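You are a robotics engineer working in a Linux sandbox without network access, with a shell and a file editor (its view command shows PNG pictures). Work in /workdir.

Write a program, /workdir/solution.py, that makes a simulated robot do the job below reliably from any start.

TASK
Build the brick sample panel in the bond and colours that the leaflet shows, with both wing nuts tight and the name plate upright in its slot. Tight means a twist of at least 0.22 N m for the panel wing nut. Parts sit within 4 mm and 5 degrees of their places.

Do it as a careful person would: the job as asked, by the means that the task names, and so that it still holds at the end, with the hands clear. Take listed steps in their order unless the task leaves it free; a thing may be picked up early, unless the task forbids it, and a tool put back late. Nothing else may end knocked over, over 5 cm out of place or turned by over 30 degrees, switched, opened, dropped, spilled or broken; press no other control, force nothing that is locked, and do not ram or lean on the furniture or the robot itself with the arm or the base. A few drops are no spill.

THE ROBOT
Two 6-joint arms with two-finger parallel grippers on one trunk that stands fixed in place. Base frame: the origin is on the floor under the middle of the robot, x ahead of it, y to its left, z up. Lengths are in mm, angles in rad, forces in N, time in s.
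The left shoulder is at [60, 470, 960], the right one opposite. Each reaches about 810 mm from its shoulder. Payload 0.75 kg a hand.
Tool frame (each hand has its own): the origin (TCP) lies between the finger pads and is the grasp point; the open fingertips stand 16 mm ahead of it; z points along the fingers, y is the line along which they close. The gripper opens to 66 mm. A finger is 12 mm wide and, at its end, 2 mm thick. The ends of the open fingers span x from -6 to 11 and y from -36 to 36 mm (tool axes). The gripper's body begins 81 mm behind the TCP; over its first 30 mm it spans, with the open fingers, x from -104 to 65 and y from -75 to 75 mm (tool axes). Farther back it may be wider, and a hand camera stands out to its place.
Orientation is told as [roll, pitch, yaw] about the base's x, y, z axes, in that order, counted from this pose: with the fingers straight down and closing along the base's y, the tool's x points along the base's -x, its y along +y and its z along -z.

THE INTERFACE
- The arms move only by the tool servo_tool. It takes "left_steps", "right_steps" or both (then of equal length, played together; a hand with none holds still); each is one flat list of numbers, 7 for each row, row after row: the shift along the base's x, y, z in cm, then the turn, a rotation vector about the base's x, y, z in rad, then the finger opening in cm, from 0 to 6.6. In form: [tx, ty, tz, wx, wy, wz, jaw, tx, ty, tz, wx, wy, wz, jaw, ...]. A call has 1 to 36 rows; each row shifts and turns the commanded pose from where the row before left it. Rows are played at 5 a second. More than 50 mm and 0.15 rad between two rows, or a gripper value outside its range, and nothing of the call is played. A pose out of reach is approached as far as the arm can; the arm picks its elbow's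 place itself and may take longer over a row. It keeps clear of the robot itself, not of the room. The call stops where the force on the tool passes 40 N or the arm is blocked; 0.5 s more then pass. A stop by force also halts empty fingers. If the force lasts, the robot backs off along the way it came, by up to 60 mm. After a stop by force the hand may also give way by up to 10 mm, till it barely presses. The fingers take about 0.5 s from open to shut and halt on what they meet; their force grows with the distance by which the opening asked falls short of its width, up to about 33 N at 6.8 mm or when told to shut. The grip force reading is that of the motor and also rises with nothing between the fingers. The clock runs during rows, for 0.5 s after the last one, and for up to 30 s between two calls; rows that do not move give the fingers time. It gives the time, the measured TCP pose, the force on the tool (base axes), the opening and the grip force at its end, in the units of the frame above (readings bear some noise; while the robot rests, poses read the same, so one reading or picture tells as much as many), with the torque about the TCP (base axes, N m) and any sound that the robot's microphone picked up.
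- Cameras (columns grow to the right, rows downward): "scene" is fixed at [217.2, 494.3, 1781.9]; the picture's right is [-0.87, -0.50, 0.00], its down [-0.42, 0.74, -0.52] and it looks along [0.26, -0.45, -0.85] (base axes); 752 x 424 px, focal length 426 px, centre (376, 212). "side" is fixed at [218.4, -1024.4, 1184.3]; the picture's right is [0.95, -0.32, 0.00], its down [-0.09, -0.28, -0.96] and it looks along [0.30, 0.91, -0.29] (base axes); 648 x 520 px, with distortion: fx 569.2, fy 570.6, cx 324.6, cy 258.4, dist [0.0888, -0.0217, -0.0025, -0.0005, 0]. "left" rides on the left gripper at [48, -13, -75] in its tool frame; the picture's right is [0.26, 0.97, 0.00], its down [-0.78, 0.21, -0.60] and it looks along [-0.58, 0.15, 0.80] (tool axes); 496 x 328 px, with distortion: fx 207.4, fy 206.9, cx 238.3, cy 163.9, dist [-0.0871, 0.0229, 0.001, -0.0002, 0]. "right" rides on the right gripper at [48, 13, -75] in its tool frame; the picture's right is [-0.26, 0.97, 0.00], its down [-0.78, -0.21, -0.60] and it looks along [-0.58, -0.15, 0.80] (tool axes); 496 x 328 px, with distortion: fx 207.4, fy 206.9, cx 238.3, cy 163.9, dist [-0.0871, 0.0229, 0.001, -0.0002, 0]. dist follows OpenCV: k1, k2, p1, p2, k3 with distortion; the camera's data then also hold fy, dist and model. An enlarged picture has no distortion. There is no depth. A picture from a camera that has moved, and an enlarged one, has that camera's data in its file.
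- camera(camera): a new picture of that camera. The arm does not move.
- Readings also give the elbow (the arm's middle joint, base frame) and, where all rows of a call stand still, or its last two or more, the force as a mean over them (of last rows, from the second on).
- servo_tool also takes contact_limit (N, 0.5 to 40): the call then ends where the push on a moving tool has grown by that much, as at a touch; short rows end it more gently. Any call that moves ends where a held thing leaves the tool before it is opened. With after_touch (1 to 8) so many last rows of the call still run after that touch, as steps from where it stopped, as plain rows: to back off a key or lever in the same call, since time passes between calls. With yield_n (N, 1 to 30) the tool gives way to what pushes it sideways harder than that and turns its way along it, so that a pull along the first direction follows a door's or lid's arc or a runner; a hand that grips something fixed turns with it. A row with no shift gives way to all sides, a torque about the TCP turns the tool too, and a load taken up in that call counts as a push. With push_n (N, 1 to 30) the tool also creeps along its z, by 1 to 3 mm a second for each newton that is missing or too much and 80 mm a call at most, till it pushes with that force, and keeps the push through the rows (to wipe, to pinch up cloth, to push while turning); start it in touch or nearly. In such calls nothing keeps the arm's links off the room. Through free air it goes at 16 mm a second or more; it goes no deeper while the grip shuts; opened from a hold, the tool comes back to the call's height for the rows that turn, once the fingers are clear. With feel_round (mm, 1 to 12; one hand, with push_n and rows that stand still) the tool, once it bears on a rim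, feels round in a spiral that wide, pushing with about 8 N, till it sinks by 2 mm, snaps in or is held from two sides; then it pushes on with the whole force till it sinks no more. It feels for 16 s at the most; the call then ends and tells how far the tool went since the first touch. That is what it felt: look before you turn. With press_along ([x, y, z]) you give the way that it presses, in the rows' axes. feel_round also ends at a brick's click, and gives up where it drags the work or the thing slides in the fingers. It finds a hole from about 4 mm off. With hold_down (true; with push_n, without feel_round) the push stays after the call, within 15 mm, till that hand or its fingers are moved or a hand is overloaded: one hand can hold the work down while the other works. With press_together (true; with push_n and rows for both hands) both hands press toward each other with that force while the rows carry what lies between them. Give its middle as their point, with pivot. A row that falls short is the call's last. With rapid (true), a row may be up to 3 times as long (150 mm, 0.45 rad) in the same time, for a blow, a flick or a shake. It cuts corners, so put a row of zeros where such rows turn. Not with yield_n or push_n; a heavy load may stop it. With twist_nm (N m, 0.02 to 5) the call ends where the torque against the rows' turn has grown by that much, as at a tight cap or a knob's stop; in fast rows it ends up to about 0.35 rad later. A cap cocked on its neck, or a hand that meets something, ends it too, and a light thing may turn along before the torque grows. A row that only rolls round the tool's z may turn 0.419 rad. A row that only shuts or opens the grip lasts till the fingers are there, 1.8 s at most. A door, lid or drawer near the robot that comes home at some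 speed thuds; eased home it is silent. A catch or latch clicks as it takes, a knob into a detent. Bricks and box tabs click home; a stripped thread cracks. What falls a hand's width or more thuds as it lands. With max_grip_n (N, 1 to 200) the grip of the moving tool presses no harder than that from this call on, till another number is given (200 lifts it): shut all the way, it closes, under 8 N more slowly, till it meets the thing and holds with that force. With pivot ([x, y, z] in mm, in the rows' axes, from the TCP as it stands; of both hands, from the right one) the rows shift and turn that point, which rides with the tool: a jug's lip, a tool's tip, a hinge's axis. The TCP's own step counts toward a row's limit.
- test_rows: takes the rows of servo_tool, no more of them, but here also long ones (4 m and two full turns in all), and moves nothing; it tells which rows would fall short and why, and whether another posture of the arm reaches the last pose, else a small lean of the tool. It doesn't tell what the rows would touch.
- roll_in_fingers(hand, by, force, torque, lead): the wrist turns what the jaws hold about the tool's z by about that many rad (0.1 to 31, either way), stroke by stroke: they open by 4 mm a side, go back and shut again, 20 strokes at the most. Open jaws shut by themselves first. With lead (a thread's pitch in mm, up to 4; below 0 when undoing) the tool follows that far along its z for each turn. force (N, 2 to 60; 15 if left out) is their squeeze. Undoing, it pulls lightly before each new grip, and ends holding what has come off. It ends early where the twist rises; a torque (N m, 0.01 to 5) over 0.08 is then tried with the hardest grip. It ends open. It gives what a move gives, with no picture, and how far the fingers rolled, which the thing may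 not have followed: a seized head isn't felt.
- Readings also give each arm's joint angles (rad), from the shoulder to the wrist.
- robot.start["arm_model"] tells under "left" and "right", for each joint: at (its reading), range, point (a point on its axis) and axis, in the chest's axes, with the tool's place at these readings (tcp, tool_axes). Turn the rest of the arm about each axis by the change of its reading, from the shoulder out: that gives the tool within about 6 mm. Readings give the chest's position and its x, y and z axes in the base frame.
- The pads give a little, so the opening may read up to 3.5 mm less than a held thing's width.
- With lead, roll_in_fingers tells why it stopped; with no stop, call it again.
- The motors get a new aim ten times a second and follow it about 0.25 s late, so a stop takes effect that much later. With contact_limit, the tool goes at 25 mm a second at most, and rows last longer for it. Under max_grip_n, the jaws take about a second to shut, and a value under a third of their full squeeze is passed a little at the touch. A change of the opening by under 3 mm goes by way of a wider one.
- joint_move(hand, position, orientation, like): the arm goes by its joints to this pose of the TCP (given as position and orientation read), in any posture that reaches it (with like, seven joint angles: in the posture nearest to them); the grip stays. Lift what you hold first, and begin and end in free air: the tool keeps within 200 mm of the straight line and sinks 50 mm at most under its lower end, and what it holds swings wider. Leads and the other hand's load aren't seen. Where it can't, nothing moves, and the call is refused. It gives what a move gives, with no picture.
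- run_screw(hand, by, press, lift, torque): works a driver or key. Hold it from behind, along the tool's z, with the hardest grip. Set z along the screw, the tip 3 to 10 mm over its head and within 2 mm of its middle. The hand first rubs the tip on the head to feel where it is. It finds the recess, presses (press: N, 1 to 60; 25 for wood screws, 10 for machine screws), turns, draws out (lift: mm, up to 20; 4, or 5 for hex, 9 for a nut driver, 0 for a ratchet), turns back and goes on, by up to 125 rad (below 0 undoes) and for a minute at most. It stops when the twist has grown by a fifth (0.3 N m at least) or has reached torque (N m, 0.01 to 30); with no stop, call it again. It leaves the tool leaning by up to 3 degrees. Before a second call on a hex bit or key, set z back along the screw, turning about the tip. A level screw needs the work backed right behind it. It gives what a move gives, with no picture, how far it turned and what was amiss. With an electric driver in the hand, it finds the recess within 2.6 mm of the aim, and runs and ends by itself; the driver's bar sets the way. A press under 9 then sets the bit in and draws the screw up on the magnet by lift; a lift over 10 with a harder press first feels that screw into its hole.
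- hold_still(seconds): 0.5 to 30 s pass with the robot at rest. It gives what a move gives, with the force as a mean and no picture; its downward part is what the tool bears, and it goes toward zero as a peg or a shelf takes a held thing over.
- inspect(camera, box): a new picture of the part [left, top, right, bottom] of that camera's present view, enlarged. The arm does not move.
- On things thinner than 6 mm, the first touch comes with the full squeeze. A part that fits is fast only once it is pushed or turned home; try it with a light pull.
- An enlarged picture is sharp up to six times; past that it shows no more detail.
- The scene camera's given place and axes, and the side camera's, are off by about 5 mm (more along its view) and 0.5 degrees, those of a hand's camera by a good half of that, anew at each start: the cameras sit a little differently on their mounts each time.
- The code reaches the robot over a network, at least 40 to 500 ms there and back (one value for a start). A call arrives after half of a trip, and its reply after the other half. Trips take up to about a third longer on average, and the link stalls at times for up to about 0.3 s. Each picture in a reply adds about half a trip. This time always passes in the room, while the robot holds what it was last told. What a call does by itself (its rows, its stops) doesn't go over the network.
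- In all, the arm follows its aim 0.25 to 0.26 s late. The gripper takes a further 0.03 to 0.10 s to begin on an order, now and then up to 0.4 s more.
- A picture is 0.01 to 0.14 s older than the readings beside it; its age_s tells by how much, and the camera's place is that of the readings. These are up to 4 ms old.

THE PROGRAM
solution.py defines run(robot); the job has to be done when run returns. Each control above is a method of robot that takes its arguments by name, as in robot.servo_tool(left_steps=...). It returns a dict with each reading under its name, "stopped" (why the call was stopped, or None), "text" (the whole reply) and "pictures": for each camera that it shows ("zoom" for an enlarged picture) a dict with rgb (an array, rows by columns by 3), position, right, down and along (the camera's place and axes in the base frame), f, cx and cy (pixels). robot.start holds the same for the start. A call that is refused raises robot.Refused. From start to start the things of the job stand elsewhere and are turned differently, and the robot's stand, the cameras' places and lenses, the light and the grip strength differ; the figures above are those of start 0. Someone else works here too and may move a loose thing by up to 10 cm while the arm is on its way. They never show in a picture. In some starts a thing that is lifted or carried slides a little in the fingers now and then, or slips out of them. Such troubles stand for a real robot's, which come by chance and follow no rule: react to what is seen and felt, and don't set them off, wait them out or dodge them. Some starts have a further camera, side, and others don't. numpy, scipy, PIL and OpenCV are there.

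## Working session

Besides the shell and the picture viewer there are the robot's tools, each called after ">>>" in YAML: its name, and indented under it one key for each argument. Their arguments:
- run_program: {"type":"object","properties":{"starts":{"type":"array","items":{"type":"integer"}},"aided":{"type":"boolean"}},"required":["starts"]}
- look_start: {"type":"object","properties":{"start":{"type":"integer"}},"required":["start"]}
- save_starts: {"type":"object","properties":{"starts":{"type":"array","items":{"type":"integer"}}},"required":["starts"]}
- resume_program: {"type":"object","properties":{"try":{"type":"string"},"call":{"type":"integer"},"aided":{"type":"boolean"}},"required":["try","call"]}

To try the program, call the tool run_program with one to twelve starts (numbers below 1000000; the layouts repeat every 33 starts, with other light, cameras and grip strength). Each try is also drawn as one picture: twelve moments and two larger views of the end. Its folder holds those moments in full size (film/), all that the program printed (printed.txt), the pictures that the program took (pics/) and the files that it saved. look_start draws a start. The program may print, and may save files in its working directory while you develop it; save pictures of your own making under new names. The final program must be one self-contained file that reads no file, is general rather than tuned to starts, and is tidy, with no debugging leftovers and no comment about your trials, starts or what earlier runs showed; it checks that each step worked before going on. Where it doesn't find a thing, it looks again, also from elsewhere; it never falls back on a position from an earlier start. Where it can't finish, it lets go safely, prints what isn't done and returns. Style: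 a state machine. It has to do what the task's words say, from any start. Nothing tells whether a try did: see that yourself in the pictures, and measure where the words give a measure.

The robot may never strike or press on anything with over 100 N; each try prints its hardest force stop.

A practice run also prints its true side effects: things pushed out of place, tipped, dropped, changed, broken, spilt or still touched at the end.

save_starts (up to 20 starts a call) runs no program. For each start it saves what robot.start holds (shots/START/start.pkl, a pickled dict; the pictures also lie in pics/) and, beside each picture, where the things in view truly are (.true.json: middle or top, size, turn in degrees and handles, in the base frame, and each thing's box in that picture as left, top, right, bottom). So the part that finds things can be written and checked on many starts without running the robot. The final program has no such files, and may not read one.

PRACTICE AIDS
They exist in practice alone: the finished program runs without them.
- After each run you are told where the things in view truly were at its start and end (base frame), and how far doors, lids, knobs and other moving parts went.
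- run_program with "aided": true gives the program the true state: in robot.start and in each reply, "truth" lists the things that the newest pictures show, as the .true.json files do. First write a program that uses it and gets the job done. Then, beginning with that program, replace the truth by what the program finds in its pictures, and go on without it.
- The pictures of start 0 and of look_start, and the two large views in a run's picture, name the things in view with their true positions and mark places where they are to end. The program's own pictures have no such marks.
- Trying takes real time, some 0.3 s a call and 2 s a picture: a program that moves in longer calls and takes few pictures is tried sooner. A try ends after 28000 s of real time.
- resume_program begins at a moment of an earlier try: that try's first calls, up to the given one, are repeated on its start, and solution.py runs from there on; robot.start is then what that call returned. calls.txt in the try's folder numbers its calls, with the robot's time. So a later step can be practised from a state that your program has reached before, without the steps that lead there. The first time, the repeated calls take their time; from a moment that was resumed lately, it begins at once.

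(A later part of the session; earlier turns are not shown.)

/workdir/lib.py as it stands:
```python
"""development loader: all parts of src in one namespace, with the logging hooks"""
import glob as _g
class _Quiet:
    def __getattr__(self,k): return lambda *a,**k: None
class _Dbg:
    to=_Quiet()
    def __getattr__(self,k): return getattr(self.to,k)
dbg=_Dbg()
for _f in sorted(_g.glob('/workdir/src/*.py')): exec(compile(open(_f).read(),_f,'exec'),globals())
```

View /workdir/v/a.png

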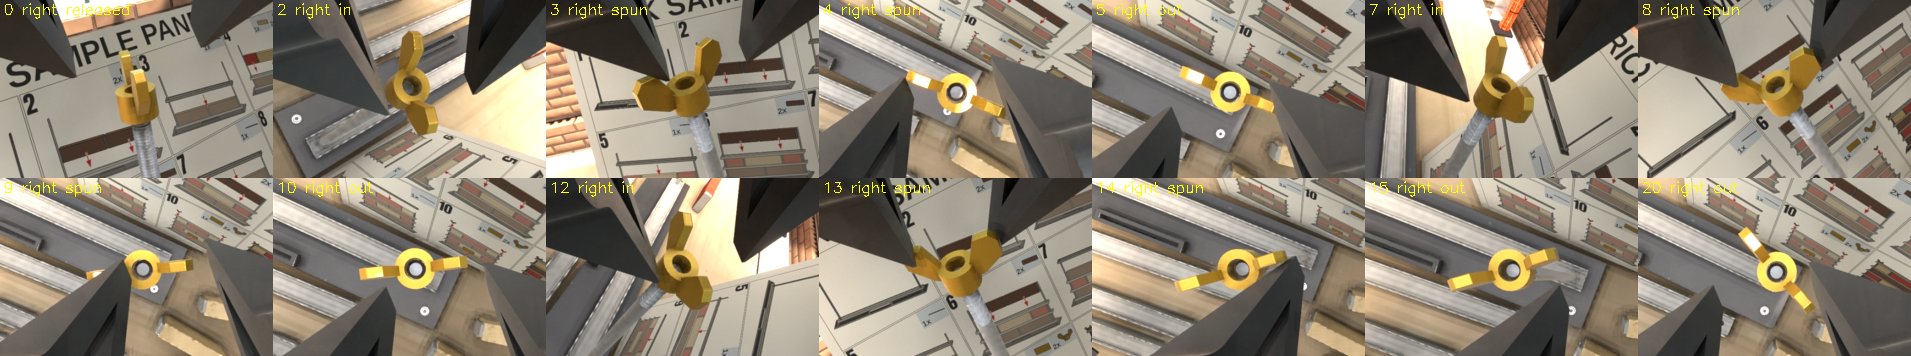

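```bash
cd /workdir; ls; wc -l src/*.py dev.py lib.py; cat src/00_head.py src/10_geometry.py src/20_shapes.py
```

```text
__pycache__
dev.py
f1.txt
fork.py
fr.py
kp.py
lg
lib.py
mont.py
off.py
old
pics
rec.py
runs
shots
show.py
solution.py
src
start0
t1.py
t2.py
t3.py
t4.py
v
   17 src/00_head.py
   73 src/10_geometry.py
  137 src/20_shapes.py
  130 src/30_vision.py
  101 src/40_world.py
  203 src/50_hand.py
   63 src/60_moves.py
   56 src/70_slips.py
   25 src/72_rails.py
  110 dev.py
    9 lib.py
  924 total
"""Builds the brick sample panel: four courses of slips between joint rails, the name plate and two wing nuts.

One Kalman filter holds the errors of both arms, of the cameras and of every part's pose; each picture is matched
against the edges of simple solid models and corrects all of them at once. The job itself is a state machine.
Lengths are in mm and angles in rad. Poses are 4 x 4 matrices. A part's frame has y along its length and z up,
with the origin in the middle of its underside.
"""
import functools
import itertools

import cv2
import numpy as np
from scipy.ndimage import gaussian_filter1d
from scipy.sparse.csgraph import dijkstra
from scipy.spatial import ConvexHull
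from scipy.spatial.distance import cdist
from scipy.spatial.transform import Rotation
# Geometry and the arms' kinematics
DEG=np.pi/180
EX,EY,EZ=np.eye(3)
SIDE={'left':1,'right':-1}
DOWN=np.diag([-1.,1.,-1.])
FLANGE=np.array([[0.,0.,1.],[0.,1.,0.],[-1.,0.,0.]])
UPPER_ARM,UPPER_ARM_SKEW,FOREARM,WRIST_TO_TCP=np.hypot(60,300),np.arctan2(60,300),300.,200.
JOINT_LOW=np.array([-3.,-1.75,0.5,-2.95,0.17,-2.95])
JOINT_HIGH=np.array([3.,1.19,3.,2.95,2.1,2.95])

def rx(a):
    c,s=np.cos(a),np.sin(a); return np.array([[1,0,0],[0,c,-s],[0,s,c]])
def ry(a):
    c,s=np.cos(a),np.sin(a); return np.array([[c,0,s],[0,1,0],[-s,0,c]])
def rz(a):
    c,s=np.cos(a),np.sin(a); return np.array([[c,-s,0],[s,c,0],[0,0,1]])
def rotation(vector): return cv2.Rodrigues(np.array(vector,float))[0]
def rotation_vector(R): return Rotation.from_matrix(R).as_rotvec()
def norm(v,axis=-1): return np.linalg.norm(v,axis=axis)
def unit(v): return np.asarray(v,float)/(norm(v)[...,None]+1e-12)
def wrap(angle,period=2*np.pi): return (angle+period/2)%period-period/2
def frame(R=np.eye(3),p=(0,0,0)):
    T=np.eye(4); T[:3,:3]=R; T[:3,3]=p; return T
def place(x,y,z,yaw=0.): return frame(rz(yaw),(x,y,z))
def inverse(T): return frame(T[:3,:3].T,-T[:3,:3].T@T[:3,3])
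def apply(T,points): return np.asarray(points,float)@T[:3,:3].T+T[:3,3]
def shifted(T,shift): return frame(T[:3,:3],T[:3,3]+shift)
def turned(T,R,centre): return frame(R@T[:3,:3],R@(T[:3,3]-centre)+centre)
def yaw_of(T): return np.arctan2(-T[0,1],T[1,1])
def tilt_of(T): return np.arccos(np.clip(T[2,2],-1,1))
def axes(z,y):
    """The rotation with this z axis and with its y axis nearest to y."""
    z=unit(z); y=unit(y-z*np.dot(y,z)); return np.column_stack([np.cross(y,z),y,z])
def difference(A,B):
    """The shift and the turn that lead from pose A to pose B, in base axes."""
    return np.r_[B[:3,3]-A[:3,3],rotation_vector(B[:3,:3]@A[:3,:3].T)]
def between(A,B,step,turn):
    """Even steps from pose A to pose B."""
    d=difference(A,B); count=int(max(1,np.ceil(norm(d[:3])/step),np.ceil(norm(d[3:])/turn)))
    return [frame(rotation(d[3:]*t)@A[:3,:3],A[:3,3]+d[:3]*t) for t in np.arange(1,count+1)/count]
def adjoint(T):
    """Maps a small shift and turn in T's own axes to a twist about the base's origin."""
    R=T[:3,:3]; return np.block([[R,np.cross(T[:3,3],R.T).T],[np.zeros((3,3)),R]])
def shoulder(side): return np.array([60.,470.*side,960.])
def chain(side,q):
    """The tool's pose, the joints' axes and a point on each axis."""
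    R=rz(-side*q[0]); directions=[-side*EZ,R[:,1],R[:,1]]
    R=R@ry(q[1]); elbow=shoulder(side)+R@[60,0,300]
    R=R@ry(q[2]-np.pi/2); wrist=elbow+FOREARM*R[:,0]; directions.append(-side*R[:,0])
    R=R@rx(-side*q[3]); directions.append(R[:,1])
    R=R@ry(q[4]); directions.append(-side*R[:,0])
    tool=frame(R@rx(-side*q[5])@FLANGE,wrist+WRIST_TO_TCP*R[:,0])
    return tool,np.array(directions),np.array([shoulder(side),shoulder(side),elbow,wrist,wrist,wrist])
def joint_angles(side,T):
    """The joint angles that give a tool pose with the elbow up and the wrist bent one way; nan beyond reach."""
    w=T[:3,3]-WRIST_TO_TCP*T[:3,2]-shoulder(side); d=norm(w)
    if not 50<d<UPPER_ARM+FOREARM: return np.full(6,np.nan)
    azimuth,elevation=np.arctan2(w[1],w[0]),np.arctan2(w[2],np.hypot(w[0],w[1]))
    lift=np.pi/2-elevation-np.arccos((UPPER_ARM**2+d*d-FOREARM**2)/(2*UPPER_ARM*d))-UPPER_ARM_SKEW
    bend=np.pi-np.arccos((UPPER_ARM**2+FOREARM**2-d*d)/(2*UPPER_ARM*FOREARM))+UPPER_ARM_SKEW
    M=(rz(azimuth)@ry(lift+bend-np.pi/2)).T@T[:3,:3]@FLANGE.T
    return np.array([-side*azimuth,lift,bend,-side*np.arctan2(M[1,0],-M[2,0]),np.arccos(np.clip(M[0,0],-1,1)),-side*np.arctan2(M[0,1],M[0,2])])
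def gravity(side,q,load):
    """The torque in N m that the arm's weight and a load in kg put on each joint."""
    T,directions,points=chain(side,q); torque=np.zeros(6)
    for mass,at,count in ((0.8,(points[0]+2*points[2])/3,2),(0.75,(points[2]+points[3])/2,3),(0.85,apply(T,[8,0,-105]),6),(load,T[:3,3],6)):
        arm=at-points[:count]
        torque[:count]+=9.81e-3*mass*(arm[:,0]*directions[:count,1]-arm[:,1]*directions[:count,0])
    return torque
def camera_mount(side):
    """A hand camera's nominal pose in the tool frame."""
    along=unit([-0.577,0.153*side,0.802])
    return frame(axes(along,np.cross(along,[0.256*side,0.9666,0])),[48.3,-12.8*side,-74.7])
# Solid models of the parts and of the gripper
TABLE_Z=740.
FULL,HALF,SLIP_HEIGHT,SLIP_THICK=203.,101.5,57.,20.
RAIL_LENGTH,RAIL_WIDTH,WEB,LIP=444.6,27.,6.,3.5
ROD_Y,ROD_TOP,CHANNEL_FLOOR,FOOT_THICK=208.4,280.,14.,5.5
SLOT_X,SLOT_TOP,SLOT_WIDTH,SLOT_LENGTH,BLOCK_WIDTH,BLOCK_LENGTH=-48.,18.,5.5,102.,15.5,112.
PLATE_LENGTH,PLATE_HEIGHT,PLATE_THICK,HOLDER_FLOOR,HOLDER_TOP=100.,46.,4.,5.,17.
HUB_RADIUS,HUB_HEIGHT,NUT_HEIGHT,WING_THICK=8.1,11.5,23.,3.9
TIP_Z,TIP_X0,TIP_X1,ROOT_X0,ROOT_X1,TIP_THICK,ROOT_THICK=16.,-1.8,9.,-8.,15.,1.,18.
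COLOURS=dict(table=(185,160,120),steel=(150,150,150),dark=(70,70,74),brown=(120,76,60),red=(190,66,44),buff=(190,165,115),mortar=(150,150,148),brass=(190,150,40),yellow=(200,170,35),wood=(170,140,100),hole=(35,33,32),paper=(185,185,172),black=(30,30,32),unknown=(128,128,128))
PAINT={name:number for number,name in enumerate(COLOURS)}
LOG_COLOURS=np.log(np.array(list(COLOURS.values()),float)+10)
MOST_PLANES=10

class Shape:
    """Convex solids that hide and block things, the edges that pictures are matched on, and balls that fill it."""
    def __init__(self): self.planes=[]; self.paints=[]; self.corners=[]; self.edges=[]; self.balls=[]
    def hull(self,corners,paint):
        planes=np.unique(ConvexHull(corners).equations.round(3),axis=0)
        self.planes.append(np.vstack([planes,np.tile(planes[:1],(MOST_PLANES-len(planes),1))]))
        self.paints.append(PAINT[paint]); self.corners+=list(corners)
        return self
    def edge(self,start,end,face1,face2,radius=0.,weight=1.,sides=(-1,-1)):
        """An edge between two faces, rounded with a radius. With equal faces it is the outline of a round bar."""
        self.edges.append(np.r_[start,end,unit(face1),unit(face2),radius,weight,sides]); return self
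    def box(self,low,high,paint,radius=0.,weights=(1,1,1),skip=()):
        """A box; weights are for its edges along x, y and z, and skip names faces (axis, 0 or 1) without edges."""
        self.hull(list(itertools.product(*zip(low,high))),paint)
        inner=np.array([low,high],float)+[[radius],[-radius]]
        for axis,i,j in itertools.product(range(3),(0,1),(0,1)):
            u,v=(axis+1)%3,(axis+2)%3
            if weights[axis] and (u,i) not in skip and (v,j) not in skip:
                ends=inner.copy(); ends[:,u],ends[:,v]=inner[i,u],inner[j,v]
                self.edge(*ends,np.eye(3)[u]*(2*i-1),np.eye(3)[v]*(2*j-1),radius,weights[axis])
        return self
    def block(self,low,high,paint): return self.box(low,high,paint,weights=(0,0,0))
    def post(self,x,y,bottom,top,radius,paint):
        self.hull([[x+radius*np.cos(a),y+radius*np.sin(a),z] for a in np.arange(8)*np.pi/4 for z in (bottom,top)],paint)
        return self.edge([x,y,bottom],[x,y,top],EZ,EZ,radius).edge([x,y,top],[x,y,bottom],EZ,EZ,radius)
    def marking(self,corners,inner,outer,weight=1.):
        """An anticlockwise outline on a face that looks up."""
        for start,end in zip(corners,np.roll(corners,-1,0)):
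            self.edge(start,end,EZ+[0,1e-3,0],EZ,0,weight,(PAINT[inner],PAINT[outer]))
        return self
    def rim(self,centre,radius,up,weight=1.):
        """The edge at one end of an upright cylinder."""
        corners=circle(centre,radius,10)
        for start,end in zip(corners,np.roll(corners,-1,0)): self.edge(start,end,up*EZ,(start+end)/2-centre,0,weight)
        return self
    def fill(self,low,high,radius):
        rows=[np.linspace(a+radius,b-radius,int(np.ceil((b-a-2*radius)/(1.3*radius)))+1) if b-a>2*radius else [(a+b)/2] for a,b in zip(low,high)]
        self.balls+=[[*centre,radius] for centre in itertools.product(*rows)]; return self
    def done(self):
        self.planes,self.paints,self.edges=np.array(self.planes,np.float32),np.array(self.paints),np.array(self.edges).reshape(-1,16)
        self.low,self.high,self.balls=np.min(self.corners,0),np.max(self.corners,0),np.array(self.balls).reshape(-1,4)
        self.bounds=np.array(Shape().block(self.low,self.high,'unknown').planes) if len(self.balls) else self.planes
        return self

def circle(centre,radius,count=8):
    """A polygon whose sides' middles lie about on the circle."""
    a=np.arange(count)*2*np.pi/count
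    return np.array(centre)+radius/np.cos(0.85*np.pi/count)*np.column_stack([np.cos(a),np.sin(a),0*a])
def slip_shape(colour,length):
    end=length/2; shape=Shape().box([-10,4.5-end,0],[10,end-4.5,SLIP_HEIGHT],colour,1.2,(0.7,1,0.7))
    shape.box([-8.8,-end,1],[8.8,5-end,SLIP_HEIGHT-1],'mortar',1.5,(0.5,0,0.5),[(1,1)])
    shape.box([-8.8,end-5,1],[8.8,end,SLIP_HEIGHT-1],'mortar',1.5,(0.5,0,0.5),[(1,0)])
    return shape.fill([-10,-end,0],[10,end,SLIP_HEIGHT],10)
def add_channel(shape,bottom,top,lips_below):
    """A rail's web with its lips."""
    end,side=RAIL_LENGTH/2,RAIL_WIDTH/2; shape.block([-side,-end,bottom],[side,end,top],'steel')
    for k in (-1,1):
        for z,up,lip in ((top,1,LIP),(bottom,-1,LIP*lips_below)):
            if lip: shape.hull([[k*x,y,z+up*h] for x,h in ((11,0),(side,0),(side,lip),(side-1,lip),(11,2)) for y in (-end,end)],'steel')
            shape.edge([k*side,-end,z+up*lip],[k*side,end,z+up*lip],k*EX,up*EZ)
            shape.edge([-side,k*end,z],[side,k*end,z],k*EY,up*EZ)
        for j in (-1,1): shape.edge([j*side,k*end,bottom-LIP*lips_below],[j*side,k*end,top+LIP],j*EX,k*EY)
    return shape
def rail_shape():
    shape=add_channel(Shape(),LIP,LIP+WEB,True)
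    for k in (-1,1): shape.marking(circle([0,k*ROD_Y,LIP+WEB],4.5),'hole','steel',1.5)
    return shape.fill([-RAIL_WIDTH/2,-RAIL_LENGTH/2,0],[RAIL_WIDTH/2,RAIL_LENGTH/2,WEB+2*LIP],9)
def add_pocket(shape,x,bottom,top,paint,weight):
    """A block with a slot for the name plate."""
    shape.box([x-BLOCK_WIDTH/2,-BLOCK_LENGTH/2,bottom],[x+BLOCK_WIDTH/2,BLOCK_LENGTH/2,top],paint,0,(weight,)*3)
    return shape.marking(np.array([[-1,-1,0],[1,-1,0],[1,1,0],[-1,1,0]])*[SLOT_WIDTH/2,SLOT_LENGTH/2,0]+[x,0,top],'hole',paint,2*weight*(paint=='dark'))
def base_shape():
    shape=Shape().box([-60.5,-239.5,0],[29,239.5,FOOT_THICK],'dark',0,(1,1,0),[(2,0)])
    add_channel(shape,FOOT_THICK,CHANNEL_FLOOR,False); add_pocket(shape,SLOT_X,FOOT_THICK,SLOT_TOP,'dark',0.4)
    for k in (-1,1):
        shape.post(0,k*ROD_Y,CHANNEL_FLOOR,ROD_TOP,4,'steel').marking(circle([-40.5,k*220,7],5),'steel','dark',0.6)
        shape.rim(np.array([0,k*ROD_Y,ROD_TOP]),3,1,0.5)
    return shape
def surroundings_shape():
    """The table and the leaflet's stand, in the frame of the panel's base."""
    board=np.array([[35,-110,0],[35,-470,0],[135,-470,290],[135,-110,290]],float)
    shape=Shape().block([-380,-600,-25],[230,600,0],'table')
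    return shape.hull(np.vstack([board,board+[3,0,0],[[150,-110,0],[150,-470,0]]]),'paper')
def plate_shape():
    low,high=[-PLATE_THICK/2,-PLATE_LENGTH/2,0],[PLATE_THICK/2,PLATE_LENGTH/2,PLATE_HEIGHT]
    return Shape().box(low,high,'yellow',0.4,(0.5,1,1)).fill(low,high,5)
def nut_shape():
    shape=Shape().post(0,0,0,HUB_HEIGHT,HUB_RADIUS,'brass').rim(HUB_HEIGHT*EZ,HUB_RADIUS,1).rim(0*EZ,HUB_RADIUS,-1)
    shape.marking(circle(HUB_HEIGHT*EZ,4.4),'unknown','brass',0.7)
    outline=np.array([[0,7.8,4.6],[0,20,13.7],[0,20,20],[0,17,NUT_HEIGHT],[0,11,NUT_HEIGHT],[0,6.3,12]])
    for wing in (outline,outline@rz(np.pi)):
        shape.hull(np.vstack([wing+WING_THICK/2*EX,wing-WING_THICK/2*EX]),'brass')
        for start,end,k in ((a,b,k) for a,b in zip(wing,wing[1:]) for k in (-1,1)):
            outward=np.cross(end-start,EX)*np.sign(wing[0,1])
            shape.edge(start+k*WING_THICK/2*EX,end+k*WING_THICK/2*EX,k*EX,outward)
    return shape.fill([-8,-20,0],[8,20,NUT_HEIGHT],8)
def finger_shape(k):
    """The finger on the tool's side k, with its pad at y = 0."""
    def section(z,x0,x1,thick): return [[x0,0,z],[x1,0,z],[x1,k*thick,z],[x0,k*thick,z]]
    tip,root=section(TIP_Z,TIP_X0,TIP_X1,TIP_THICK),section(-20,ROOT_X0,ROOT_X1,ROOT_THICK)
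    middle,knuckle=section(-36,-12,20,27),section(-50,-14,22,48)
    shape=Shape().hull(tip+root,'black').hull(root+middle,'black').hull(middle+knuckle,'black').hull(knuckle+section(-75,-14,22,48),'black')
    faces=np.array([[-1,0,0.15],[0,-k,0],[1,0,0.15],[0,k,0.48]])
    for i in range(4): shape.edge(tip[i],root[i],faces[i],faces[(i+1)%4])
    shape.edge(tip[0],tip[1],faces[1],EZ,0,2).edge(tip[2],tip[3],faces[3],EZ,0,2)
    for z,radius in ((14,2),(9,3),(2,4.5),(-7,6.5),(-18,9),(-32,13)):
        shape.balls+=[[3.5+x*max(0,9-0.22*z-radius),k*radius,z,radius] for x in (-1,1)]
    return shape.fill([-12,min(0,k*46),-70],[20,max(0,k*46),-38],15)
def gripper_shape():
    shape=Shape()
    for low,high,radius in (([-24,-76,-102],[28,76,-74],13),([-104,-24,-140],[-45,24,-90],16),([-45,-32,-160],[28,32,-102],22),([-25,-30,-225],[25,30,-160],27)):
        shape.block(low,high,'black').fill(low,high,radius)
    return shape.fill([38,-22,-98],[70,22,-68],14)

@functools.lru_cache(None)
def shape_of(kind):
    """The model of a kind of thing; a slip's kind is its size and colour, as in 'full red'."""
    size,_,colour=kind.partition(' ')
    if size in ('full','half'): return slip_shape(colour,FULL if size=='full' else HALF).done()
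    makers={'rail':rail_shape,'base':base_shape,'surroundings':surroundings_shape,'plate':plate_shape,'nut':nut_shape,'gripper':gripper_shape,
        'holder':lambda:add_pocket(Shape(),0,0,HOLDER_TOP,'wood',0.7),'finger -':lambda:finger_shape(-1),'finger +':lambda:finger_shape(1),
        'limb':lambda:Shape().block([-32,-32,-20],[32,32,320],'black')}
    return makers[kind]().done()
```

```bash
cd /workdir; cat src/30_vision.py src/40_world.py
```

```text
# Matching the models' edges to a picture
class View:
    """A picture with its lens. Normal coordinates are x / z and y / z in the camera's frame."""
    def __init__(self,picture):
        self.rgb=picture['rgb'].astype(np.float32); self.size=np.array(self.rgb.shape[1::-1])
        self.f=np.array([picture['f'],picture.get('fy',picture['f'])],float)
        self.centre=np.array([picture['cx'],picture['cy']],float)-0.5
        self.distortion=picture.get('dist')
        self.told=frame(axes(picture['along'],np.array(picture['down'])),picture['position'])
        self.low,self.high=(self.normal(np.array([[u,self.centre[1]],[self.centre[0],v]])).diagonal() for u,v in ((0,0),self.size))
    def pixel(self,n):
        if self.distortion is not None:
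            k1,k2,p1,p2,k3=self.distortion[:5]; x,y=n[...,0],n[...,1]; r=x*x+y*y; gain=1+r*(k1+r*(k2+r*k3))
            n=np.stack([x*gain+2*p1*x*y+p2*(r+2*x*x),y*gain+p1*(r+2*y*y)+2*p2*x*y],-1)
        return n*self.f+self.centre
    def normal(self,pixels):
        n=(pixels-self.centre)/self.f
        for _ in range(0 if self.distortion is None else 12): n=n+(pixels-self.pixel(n))/self.f
        return n
    def project(self,eye,points):
        X=(np.asarray(points,float)-eye[:3,3])@eye[:3,:3]
        return self.pixel(np.clip(X[...,:2]/np.maximum(X[...,2:],1e-3),-2,2))
    def rays(self,eye,pixels):
        n=self.normal(np.asarray(pixels,float)); return np.concatenate([n,np.ones(n.shape[:-1]+(1,))],-1)@eye[:3,:3].T
    def inside(self,pixels,margin=0): return ((pixels>=margin)&(pixels<=self.size-1-margin)).all(-1)
    def sample(self,pixels):
        count=pixels.size//2; grid=np.zeros((-(-max(count,1)//1024)*1024,2),np.float32); grid[:count]=pixels.reshape(-1,2)
        colours=cv2.remap(self.rgb,grid.reshape(-1,1024,2),None,cv2.INTER_LINEAR,borderMode=cv2.BORDER_REPLICATE)
        return colours.reshape(-1,3)[:count].reshape(pixels.shape[:-1]+(3,))

def cast(scene,origin,rays):
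    """For each ray into a scene of (shape, pose) pairs: the depth, the paint and the number of what it hits first."""
    depth=np.full(len(rays),np.inf,np.float32); paint=np.full(len(rays),PAINT['unknown']); owner=np.full(len(rays),-1)
    rays=rays.astype(np.float32)
    for number,(shape,T) in enumerate(scene):
        start=((origin-T[:3,3])@T[:3,:3]).astype(np.float32); local=rays@T[:3,:3].astype(np.float32); local[local==0]=1e-9
        t0,t1=(shape.low-start)/local,(shape.high-start)/local
        near_by=np.nonzero(np.maximum(np.minimum(t0,t1).max(1),0)<np.maximum(t0,t1).min(1))[0]
        if not len(near_by): continue
        planes=shape.planes.reshape(-1,4); slope=local[near_by]@planes[:,:3].T; slope[slope==0]=1e-9
        t=(-(planes[:,:3]@start+planes[:,3])/slope).reshape(len(near_by),-1,MOST_PLANES); slope=slope.reshape(t.shape)
        enter,leave=np.where(slope<0,t,-np.inf).max(2),np.where(slope>0,t,np.inf).min(2)
        enter[(enter>leave)|(enter<0)]=np.inf; first=enter.min(1); nearer=first<depth[near_by]; hit=near_by[nearer]
        depth[hit],paint[hit],owner[hit]=first[nearer],shape.paints[enter.argmin(1)[nearer]],number
    return depth,paint,owner

def edges_in_view(view,eye,scene,wanted):
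    """The wanted things' edges that face the camera, cut to the picture: their table rows and their ends in the camera's frame."""
    table=[]
    for number in wanted:
        shape,T=scene[number]; E,R=shape.edges,T[:3,:3].T
        table.append(np.column_stack([apply(T,E[:,:3]),apply(T,E[:,3:6]),E[:,6:9]@R,E[:,9:12]@R,E[:,12:],np.full(len(E),number),np.arange(len(E))]))
    table=np.vstack(table); A,B,face1,face2,radius=table[:,:3],table[:,3:6],table[:,6:9],table[:,9:12],table[:,12]
    to_eye=eye[:3,3]-A; across=unit(np.cross(B-A,to_eye)); ridge=unit(face1+face2)
    front1,front2,bar=(face1*to_eye).sum(1)>radius,(face2*to_eye).sum(1)>radius,(face1==face2).all(1)
    outline=across*np.where(bar,1,np.sign((across*ridge).sum(1)))[:,None]
    bulge=np.where((front1&front2&~bar)[:,None],ridge,outline)*radius[:,None]
    A,B=(A+bulge-eye[:3,3])@eye[:3,:3],(B+bulge-eye[:3,3])@eye[:3,:3]
    first,last=np.zeros(len(table)),np.ones(len(table))
    for wall in ([0,0,1,-15],[1,0,-view.low[0],0],[-1,0,view.high[0],0],[0,1,-view.low[1],0],[0,-1,view.high[1],0]):
        a,b=A@wall[:3]+wall[3],B@wall[:3]+wall[3]; t=a/np.where(a==b,1e-9,a-b)
        first=np.where(a<0,np.maximum(first,np.where(b<0,2,t)),first); last=np.where(b<0,np.minimum(last,t),last)
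    keep=(front1|front2|bar)&(last>first)&(table[:,13]>0)
    return table[keep],(A+(B-A)*first[:,None])[keep],(A+(B-A)*last[:,None])[keep]

class Pieces:
    """Short visible pieces of the wanted things' edges, with the paints that the models have on their two sides."""
    def __init__(self,view,eye,scene,wanted,length=12):
        table,A,B=edges_in_view(view,eye,scene,wanted)
        a,b=A[:,:2]/A[:,2:],B[:,:2]/B[:,2:]; size=norm(b-a)*view.f[0]
        count=np.where(size>1.5,np.maximum(1,np.round(size/length)),0).astype(int); e=np.repeat(np.arange(len(table)),count)
        along=(np.arange(len(e))-np.repeat(np.cumsum(count)-count,count)+0.5)/count[e]
        middle=a[e]+(b-a)[e]*along[:,None]; half=(b-a)[e]/count[e,None]*0.4; z=1/((1-along)/A[e,2]+along/B[e,2])
        across=unit(np.column_stack([-half[:,1],half[:,0]])); aside=2*across/view.f[0]
        probes=np.stack([middle-half,middle+half,middle-aside,middle+aside]).reshape(-1,2)
        depth,paint,owner=(found.reshape(4,-1) for found in cast(scene,eye[:3,3],np.column_stack([probes,np.ones(len(probes))])@eye[:3,:3].T))
        slack=2+np.abs(z*z*(1/B[e,2]-1/A[e,2]))/count[e]*0.5+0.01*z; foreign=owner[2:]!=table[e,16]
        sides=np.where(table[e,14:15]>=0,table[e,14:16],paint[2:].T).astype(int)
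        keep=(depth[:2]>z-slack).all(0)&view.inside(view.pixel(middle),3)&~(sides==PAINT['black']).all(1)
        keep&=~(foreign&((paint[2:]==PAINT['black'])|(depth[2:]<0.9*z-slack-12))).any(0)
        self.view,self.eye,self.middle,self.half,self.across,self.sides=view,eye,middle[keep],half[keep],across[keep],sides[keep]
        self.depth,self.owner,self.edge=z[keep],table[e,16][keep].astype(int),table[e,17][keep].astype(int)
        self.weight=(table[e,13]*np.minimum(1,size[e]/count[e]/length)**0.5)[keep]
        self.points=apply(eye,np.column_stack([self.middle,np.ones(len(self.depth))])*self.depth[:,None])
    def __len__(self): return len(self.depth)
    def response(self,centre=np.zeros(3)):
        """By how many pixels each piece moves across itself for a small shift and turn about centre."""
        push=np.column_stack([self.across,-(self.across*self.middle).sum(1)])*self.view.f[0]/self.depth[:,None]@self.eye[:3,:3].T
        return np.hstack([push,np.cross(self.points-centre,push)])
    def steps(self,reach,count):
        """The best fitting steps in colour across each piece: their offsets in pixels and their merits."""
        view=self.view; offsets=np.arange(-reach-4,reach+5)
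        across=offsets[:,None,None]*self.across[:,None,None]/view.f[0]
        pixels=view.pixel(self.middle[:,None,None]+across+np.linspace(-1,1,5)[:,None]*self.half[:,None,None])
        profile=view.sample(pixels).mean(2); slope=gaussian_filter1d(profile,0.9,axis=1,order=1); level=gaussian_filter1d(profile,4,axis=1)+15
        light=(slope*unit(level)).sum(-1); strength=np.sqrt(light**2+9*norm(slope-light[...,None]*unit(level))**2)/norm(level)
        shades=tints(np.log(profile+10)); seen=shades[:,6:-2]-shades[:,2:-6]
        expected=tints(LOG_COLOURS[self.sides[:,1]]-LOG_COLOURS[self.sides[:,0]])
        unknown=(self.sides==PAINT['unknown']).any(1)&(self.sides!=PAINT['black']).all(1)
        sure=np.where(unknown,0,np.clip(norm(expected)/0.25-0.3,0,1))[:,None]
        fit=sure*np.clip(1.1*(unit(seen)*unit(expected)[:,None]).sum(-1)+0.2,0.03,1)+(1-sure)*0.6
        a,b,c=strength[:,3:-5],strength[:,4:-4],strength[:,5:-3]
        peak=(b>a)&(b>=c)&view.inside(pixels[:,4:-4,2],1)
        merit=peak*fit*b*b/(b*b+0.03**2)*(0.7+0.3*np.minimum(b/0.15,1))
        at=offsets[4:-4]+np.clip(0.5*(a-c)/np.minimum(a-2*b+c,-1e-9),-0.5,0.5); best=np.argsort(-merit,axis=1)[:,:count]
        return np.take_along_axis(at,best,1),np.take_along_axis(merit,best,1)

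def tints(log_colour):
    """A log colour as its brightness, which counts less, and two tints."""
    return np.stack([0.45*log_colour.mean(-1),log_colour[...,0]-log_colour[...,1],log_colour[...,1]-log_colour[...,2]],-1)
def matches(at,merit,moved=0.,width=0.9):
    """How well each piece lies on a step after it has moved."""
    return (merit*np.exp(-0.5*((at-np.asarray(moved)[...,None])/width)**2)).max(-1)
def fit(J,at,merit,weight,prior,widths,starts=1):
    """The x, unit normal about prior, that moves the pieces by J x onto steps, and its information matrix."""
    size=J.shape[1]; X=np.zeros((1,size))
    if starts>1:
        random=np.random.default_rng(0)
        X=np.vstack([X,prior+random.standard_normal((60*starts,size))*random.uniform(0.3,1.3,(60*starts,1))])
        reach=int(np.abs(at).max())+3; some=random.random(len(J))<250/len(J)
        table=matches(at[some],merit[some],np.arange(-reach,reach+1.)[:,None],widths[0]); table=(table-table.mean(0))*weight[some]
        score=table[np.clip(np.rint(X@J[some].T).astype(int)+reach,0,2*reach),np.arange(some.sum())].sum(1)
        X=X[np.r_[0,np.argsort(-score)[:starts-1]]]
    for width in widths:
        miss=at-(X@J.T)[:,:,None]; share=merit*np.exp(-0.5*(miss/width)**2); total=share.sum(2)
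        gain=weight/(total+0.12)/(width**2+0.3)/3
        information=(J.T*(total*gain)[:,None])@J+np.eye(size)
        X=X+np.linalg.solve(information,(((share*miss).sum(2)*gain)@J+prior-X)[...,None])[...,0]
    best=np.argmax(matches(at,merit,X@J.T,max(widths[-1],0.9))@weight-0.5*norm(X-prior)**2)
    return X[best],information[best]
# What is known about the room
class Trouble(Exception):
    """A step did not work out."""

class Body:
    """A thing or a camera at an uncertain pose in its parent's frame, or in the base frame if it has no parent."""
    def __init__(self,world,kind,offset,doubt=None,parent=None):
        self.world,self.kind,self.offset,self.parent=world,kind,offset,parent
        self.slot=None if doubt is None else world.reserve(doubt); self.match=None
    @property
    def shape(self): return shape_of(self.kind)
    @property
    def local(self):
        if self.slot is None: return self.offset
        error=self.world.mean[self.slot]; return self.offset@frame(rotation(error[3:]),error[:3])
    @property
    def pose(self): return self.local if self.parent is None else self.parent.pose@self.local
    def jacobian(self):
        J=np.zeros((6,len(self.world.mean))) if self.parent is None else self.parent.jacobian()
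        if self.slot is not None: J[:,self.slot]=adjoint(self.pose)
        return J
    def put(self,pose,doubt,parent=None):
        """Takes the thing to be at this pose in the base frame, and to ride with parent from now on."""
        self.parent,self.offset=parent,pose if parent is None else inverse(parent.pose)@pose
        self.world.forget(self.slot,0,doubt)
    def loosen(self,doubt): self.world.forget(self.slot,1,doubt)

def doubt_of(shift,turn):
    """Standard deviations along and about a body's own axes, given in mm and degrees."""
    return np.r_[np.broadcast_to(shift,3),np.broadcast_to(turn,3)*DEG]
def lying(shift,turn): return doubt_of((shift,shift,0.15),(0.1,0.03,turn))

class World:
    """The robot's last readings and a Kalman filter over the errors of the arms, the cameras and the things."""
    def __init__(self,robot):
        self.robot,self.readings=robot,robot.start
        self.mean,self.cov,self.things=np.zeros(0),np.zeros((0,0)),[]
        self.lenses={name:View(picture) for name,picture in robot.start['pictures'].items()}
        self.hands={name:Hand(self,name) for name in SIDE}
        self.cameras={name:self.hands[name].camera if name in SIDE else Body(self,'camera',lens.told,doubt_of((5,5,8),0.5)) for name,lens in self.lenses.items()}
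    def call(self,control,**arguments):
        reply=getattr(self.robot,control)(**arguments)
        if 'left_position' in reply: self.readings=reply
        dbg.called(self,control,arguments,reply)
        return reply
    def reserve(self,doubt):
        slot=slice(len(self.mean),len(self.mean)+len(doubt))
        self.mean,self.cov=np.pad(self.mean,(0,len(doubt))),np.pad(self.cov,(0,len(doubt)))
        self.forget(slot,0,doubt)
        return slot
    def forget(self,slot,keep,doubt):
        self.mean[slot]*=keep; self.cov[slot]*=keep; self.cov[:,slot]*=keep; self.cov[slot,slot]+=np.diag(np.square(doubt))
    def add(self,kind,pose,doubt,parent=None):
        self.things.append(Body(self,kind,pose,doubt,parent)); return self.things[-1]
    def bodies(self): return self.things+[part for hand in self.hands.values() for part in hand.parts()]
    def scene(self): return [(body.shape,body.pose) for body in self.bodies()]
    def picture(self,name,at=None,span=None):
        """A camera's picture; given a point and a span in mm, it is enlarged to about that much around the point."""
        lens,eye=self.lenses[name],self.cameras[name].pose
        zoom=1 if at is None else min(6,lens.size[1]*norm(at-eye[:3,3])/lens.f[1]/span)
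        if zoom<1.2: return View(self.call('camera',camera=name)['pictures'][name])
        half=lens.size/zoom/2; middle=np.clip(lens.project(eye,at),half,lens.size-half)
        return View(self.call('inspect',camera=name,box=[int(v) for v in np.r_[middle-half,middle+half]])['pictures']['zoom'])
    def look(self,name,at=None,span=None):
        view=self.picture(name,at,span); self.learn(name,view); return view
    def learn(self,name,view,only=None):
        """Corrects the filter by a picture and notes in each thing's match how well it lies on the picture's edges."""
        camera,bodies=self.cameras[name],self.bodies()
        for hand in self.hands.values(): hand.drift()
        for thing in self.things:
            if thing.slot is not None: thing.loosen(doubt_of(0.05,0.01))
        wanted=[i for i,body in enumerate(bodies) if (body in only if only else not body.kind.startswith('finger') or body.parent.free())]
        start,root=self.mean.copy(),np.linalg.cholesky(self.cov+1e-13*np.eye(len(self.mean))); x=np.zeros(len(start))
        quality,information=0.,None
        for widths in (None,[2,1.5,1.2,1,0.8],[1.2,0.9,0.7,0.7]):
            pieces=Pieces(view,camera.pose,self.scene(),wanted)
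            if len(pieces)<6: break
            response,J,eye=pieces.response(),np.zeros((len(pieces),len(x))),camera.jacobian()
            for i in set(pieces.owner): J[pieces.owner==i]=response[pieces.owner==i]@((bodies[i].jacobian()-eye)@root)
            if widths is None:
                spread=np.percentile(norm(J),90); at,merit=pieces.steps(int(np.clip(2.5*spread+3,6,50)),8)
                main=np.linalg.svd(J,full_matrices=False)[2][:18]
                step=fit(J@main.T,at,merit,pieces.weight,np.zeros(len(main)),[2.5,2.5,2,2,1.6,1.3,1],20 if spread>2.5 else 4)[0]@main
            else:
                at,merit=pieces.steps(6,3); step,information=fit(J,at,merit,pieces.weight,-x,widths)
            x=x+step; self.mean=start+root@x; match=matches(at,merit,J@step); quality=np.average(match,weights=pieces.weight)
        for thing in self.things: thing.match=None
        if information is None or quality<0.25: self.mean=start
        else:
            self.cov=root@np.linalg.solve(information,root.T); self.cov=(self.cov+self.cov.T)/2
            for i in set(pieces.owner):
                own=pieces.owner==i
                if own.sum()>=6: bodies[i].match=np.average(match[own],weights=pieces.weight[own])
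        dbg.learnt(self,name,view,start,quality,len(pieces),norm(x))
        return quality
    def obstacles(self,hand,ignore=()):
        """The planes of all solids that a hand must keep clear of."""
        planes=[]
        for thing in self.things:
            if thing.parent is not hand and thing not in ignore: planes.append(thing.shape.bounds@inverse(thing.pose))
        return np.vstack(planes).astype(np.float32)
```

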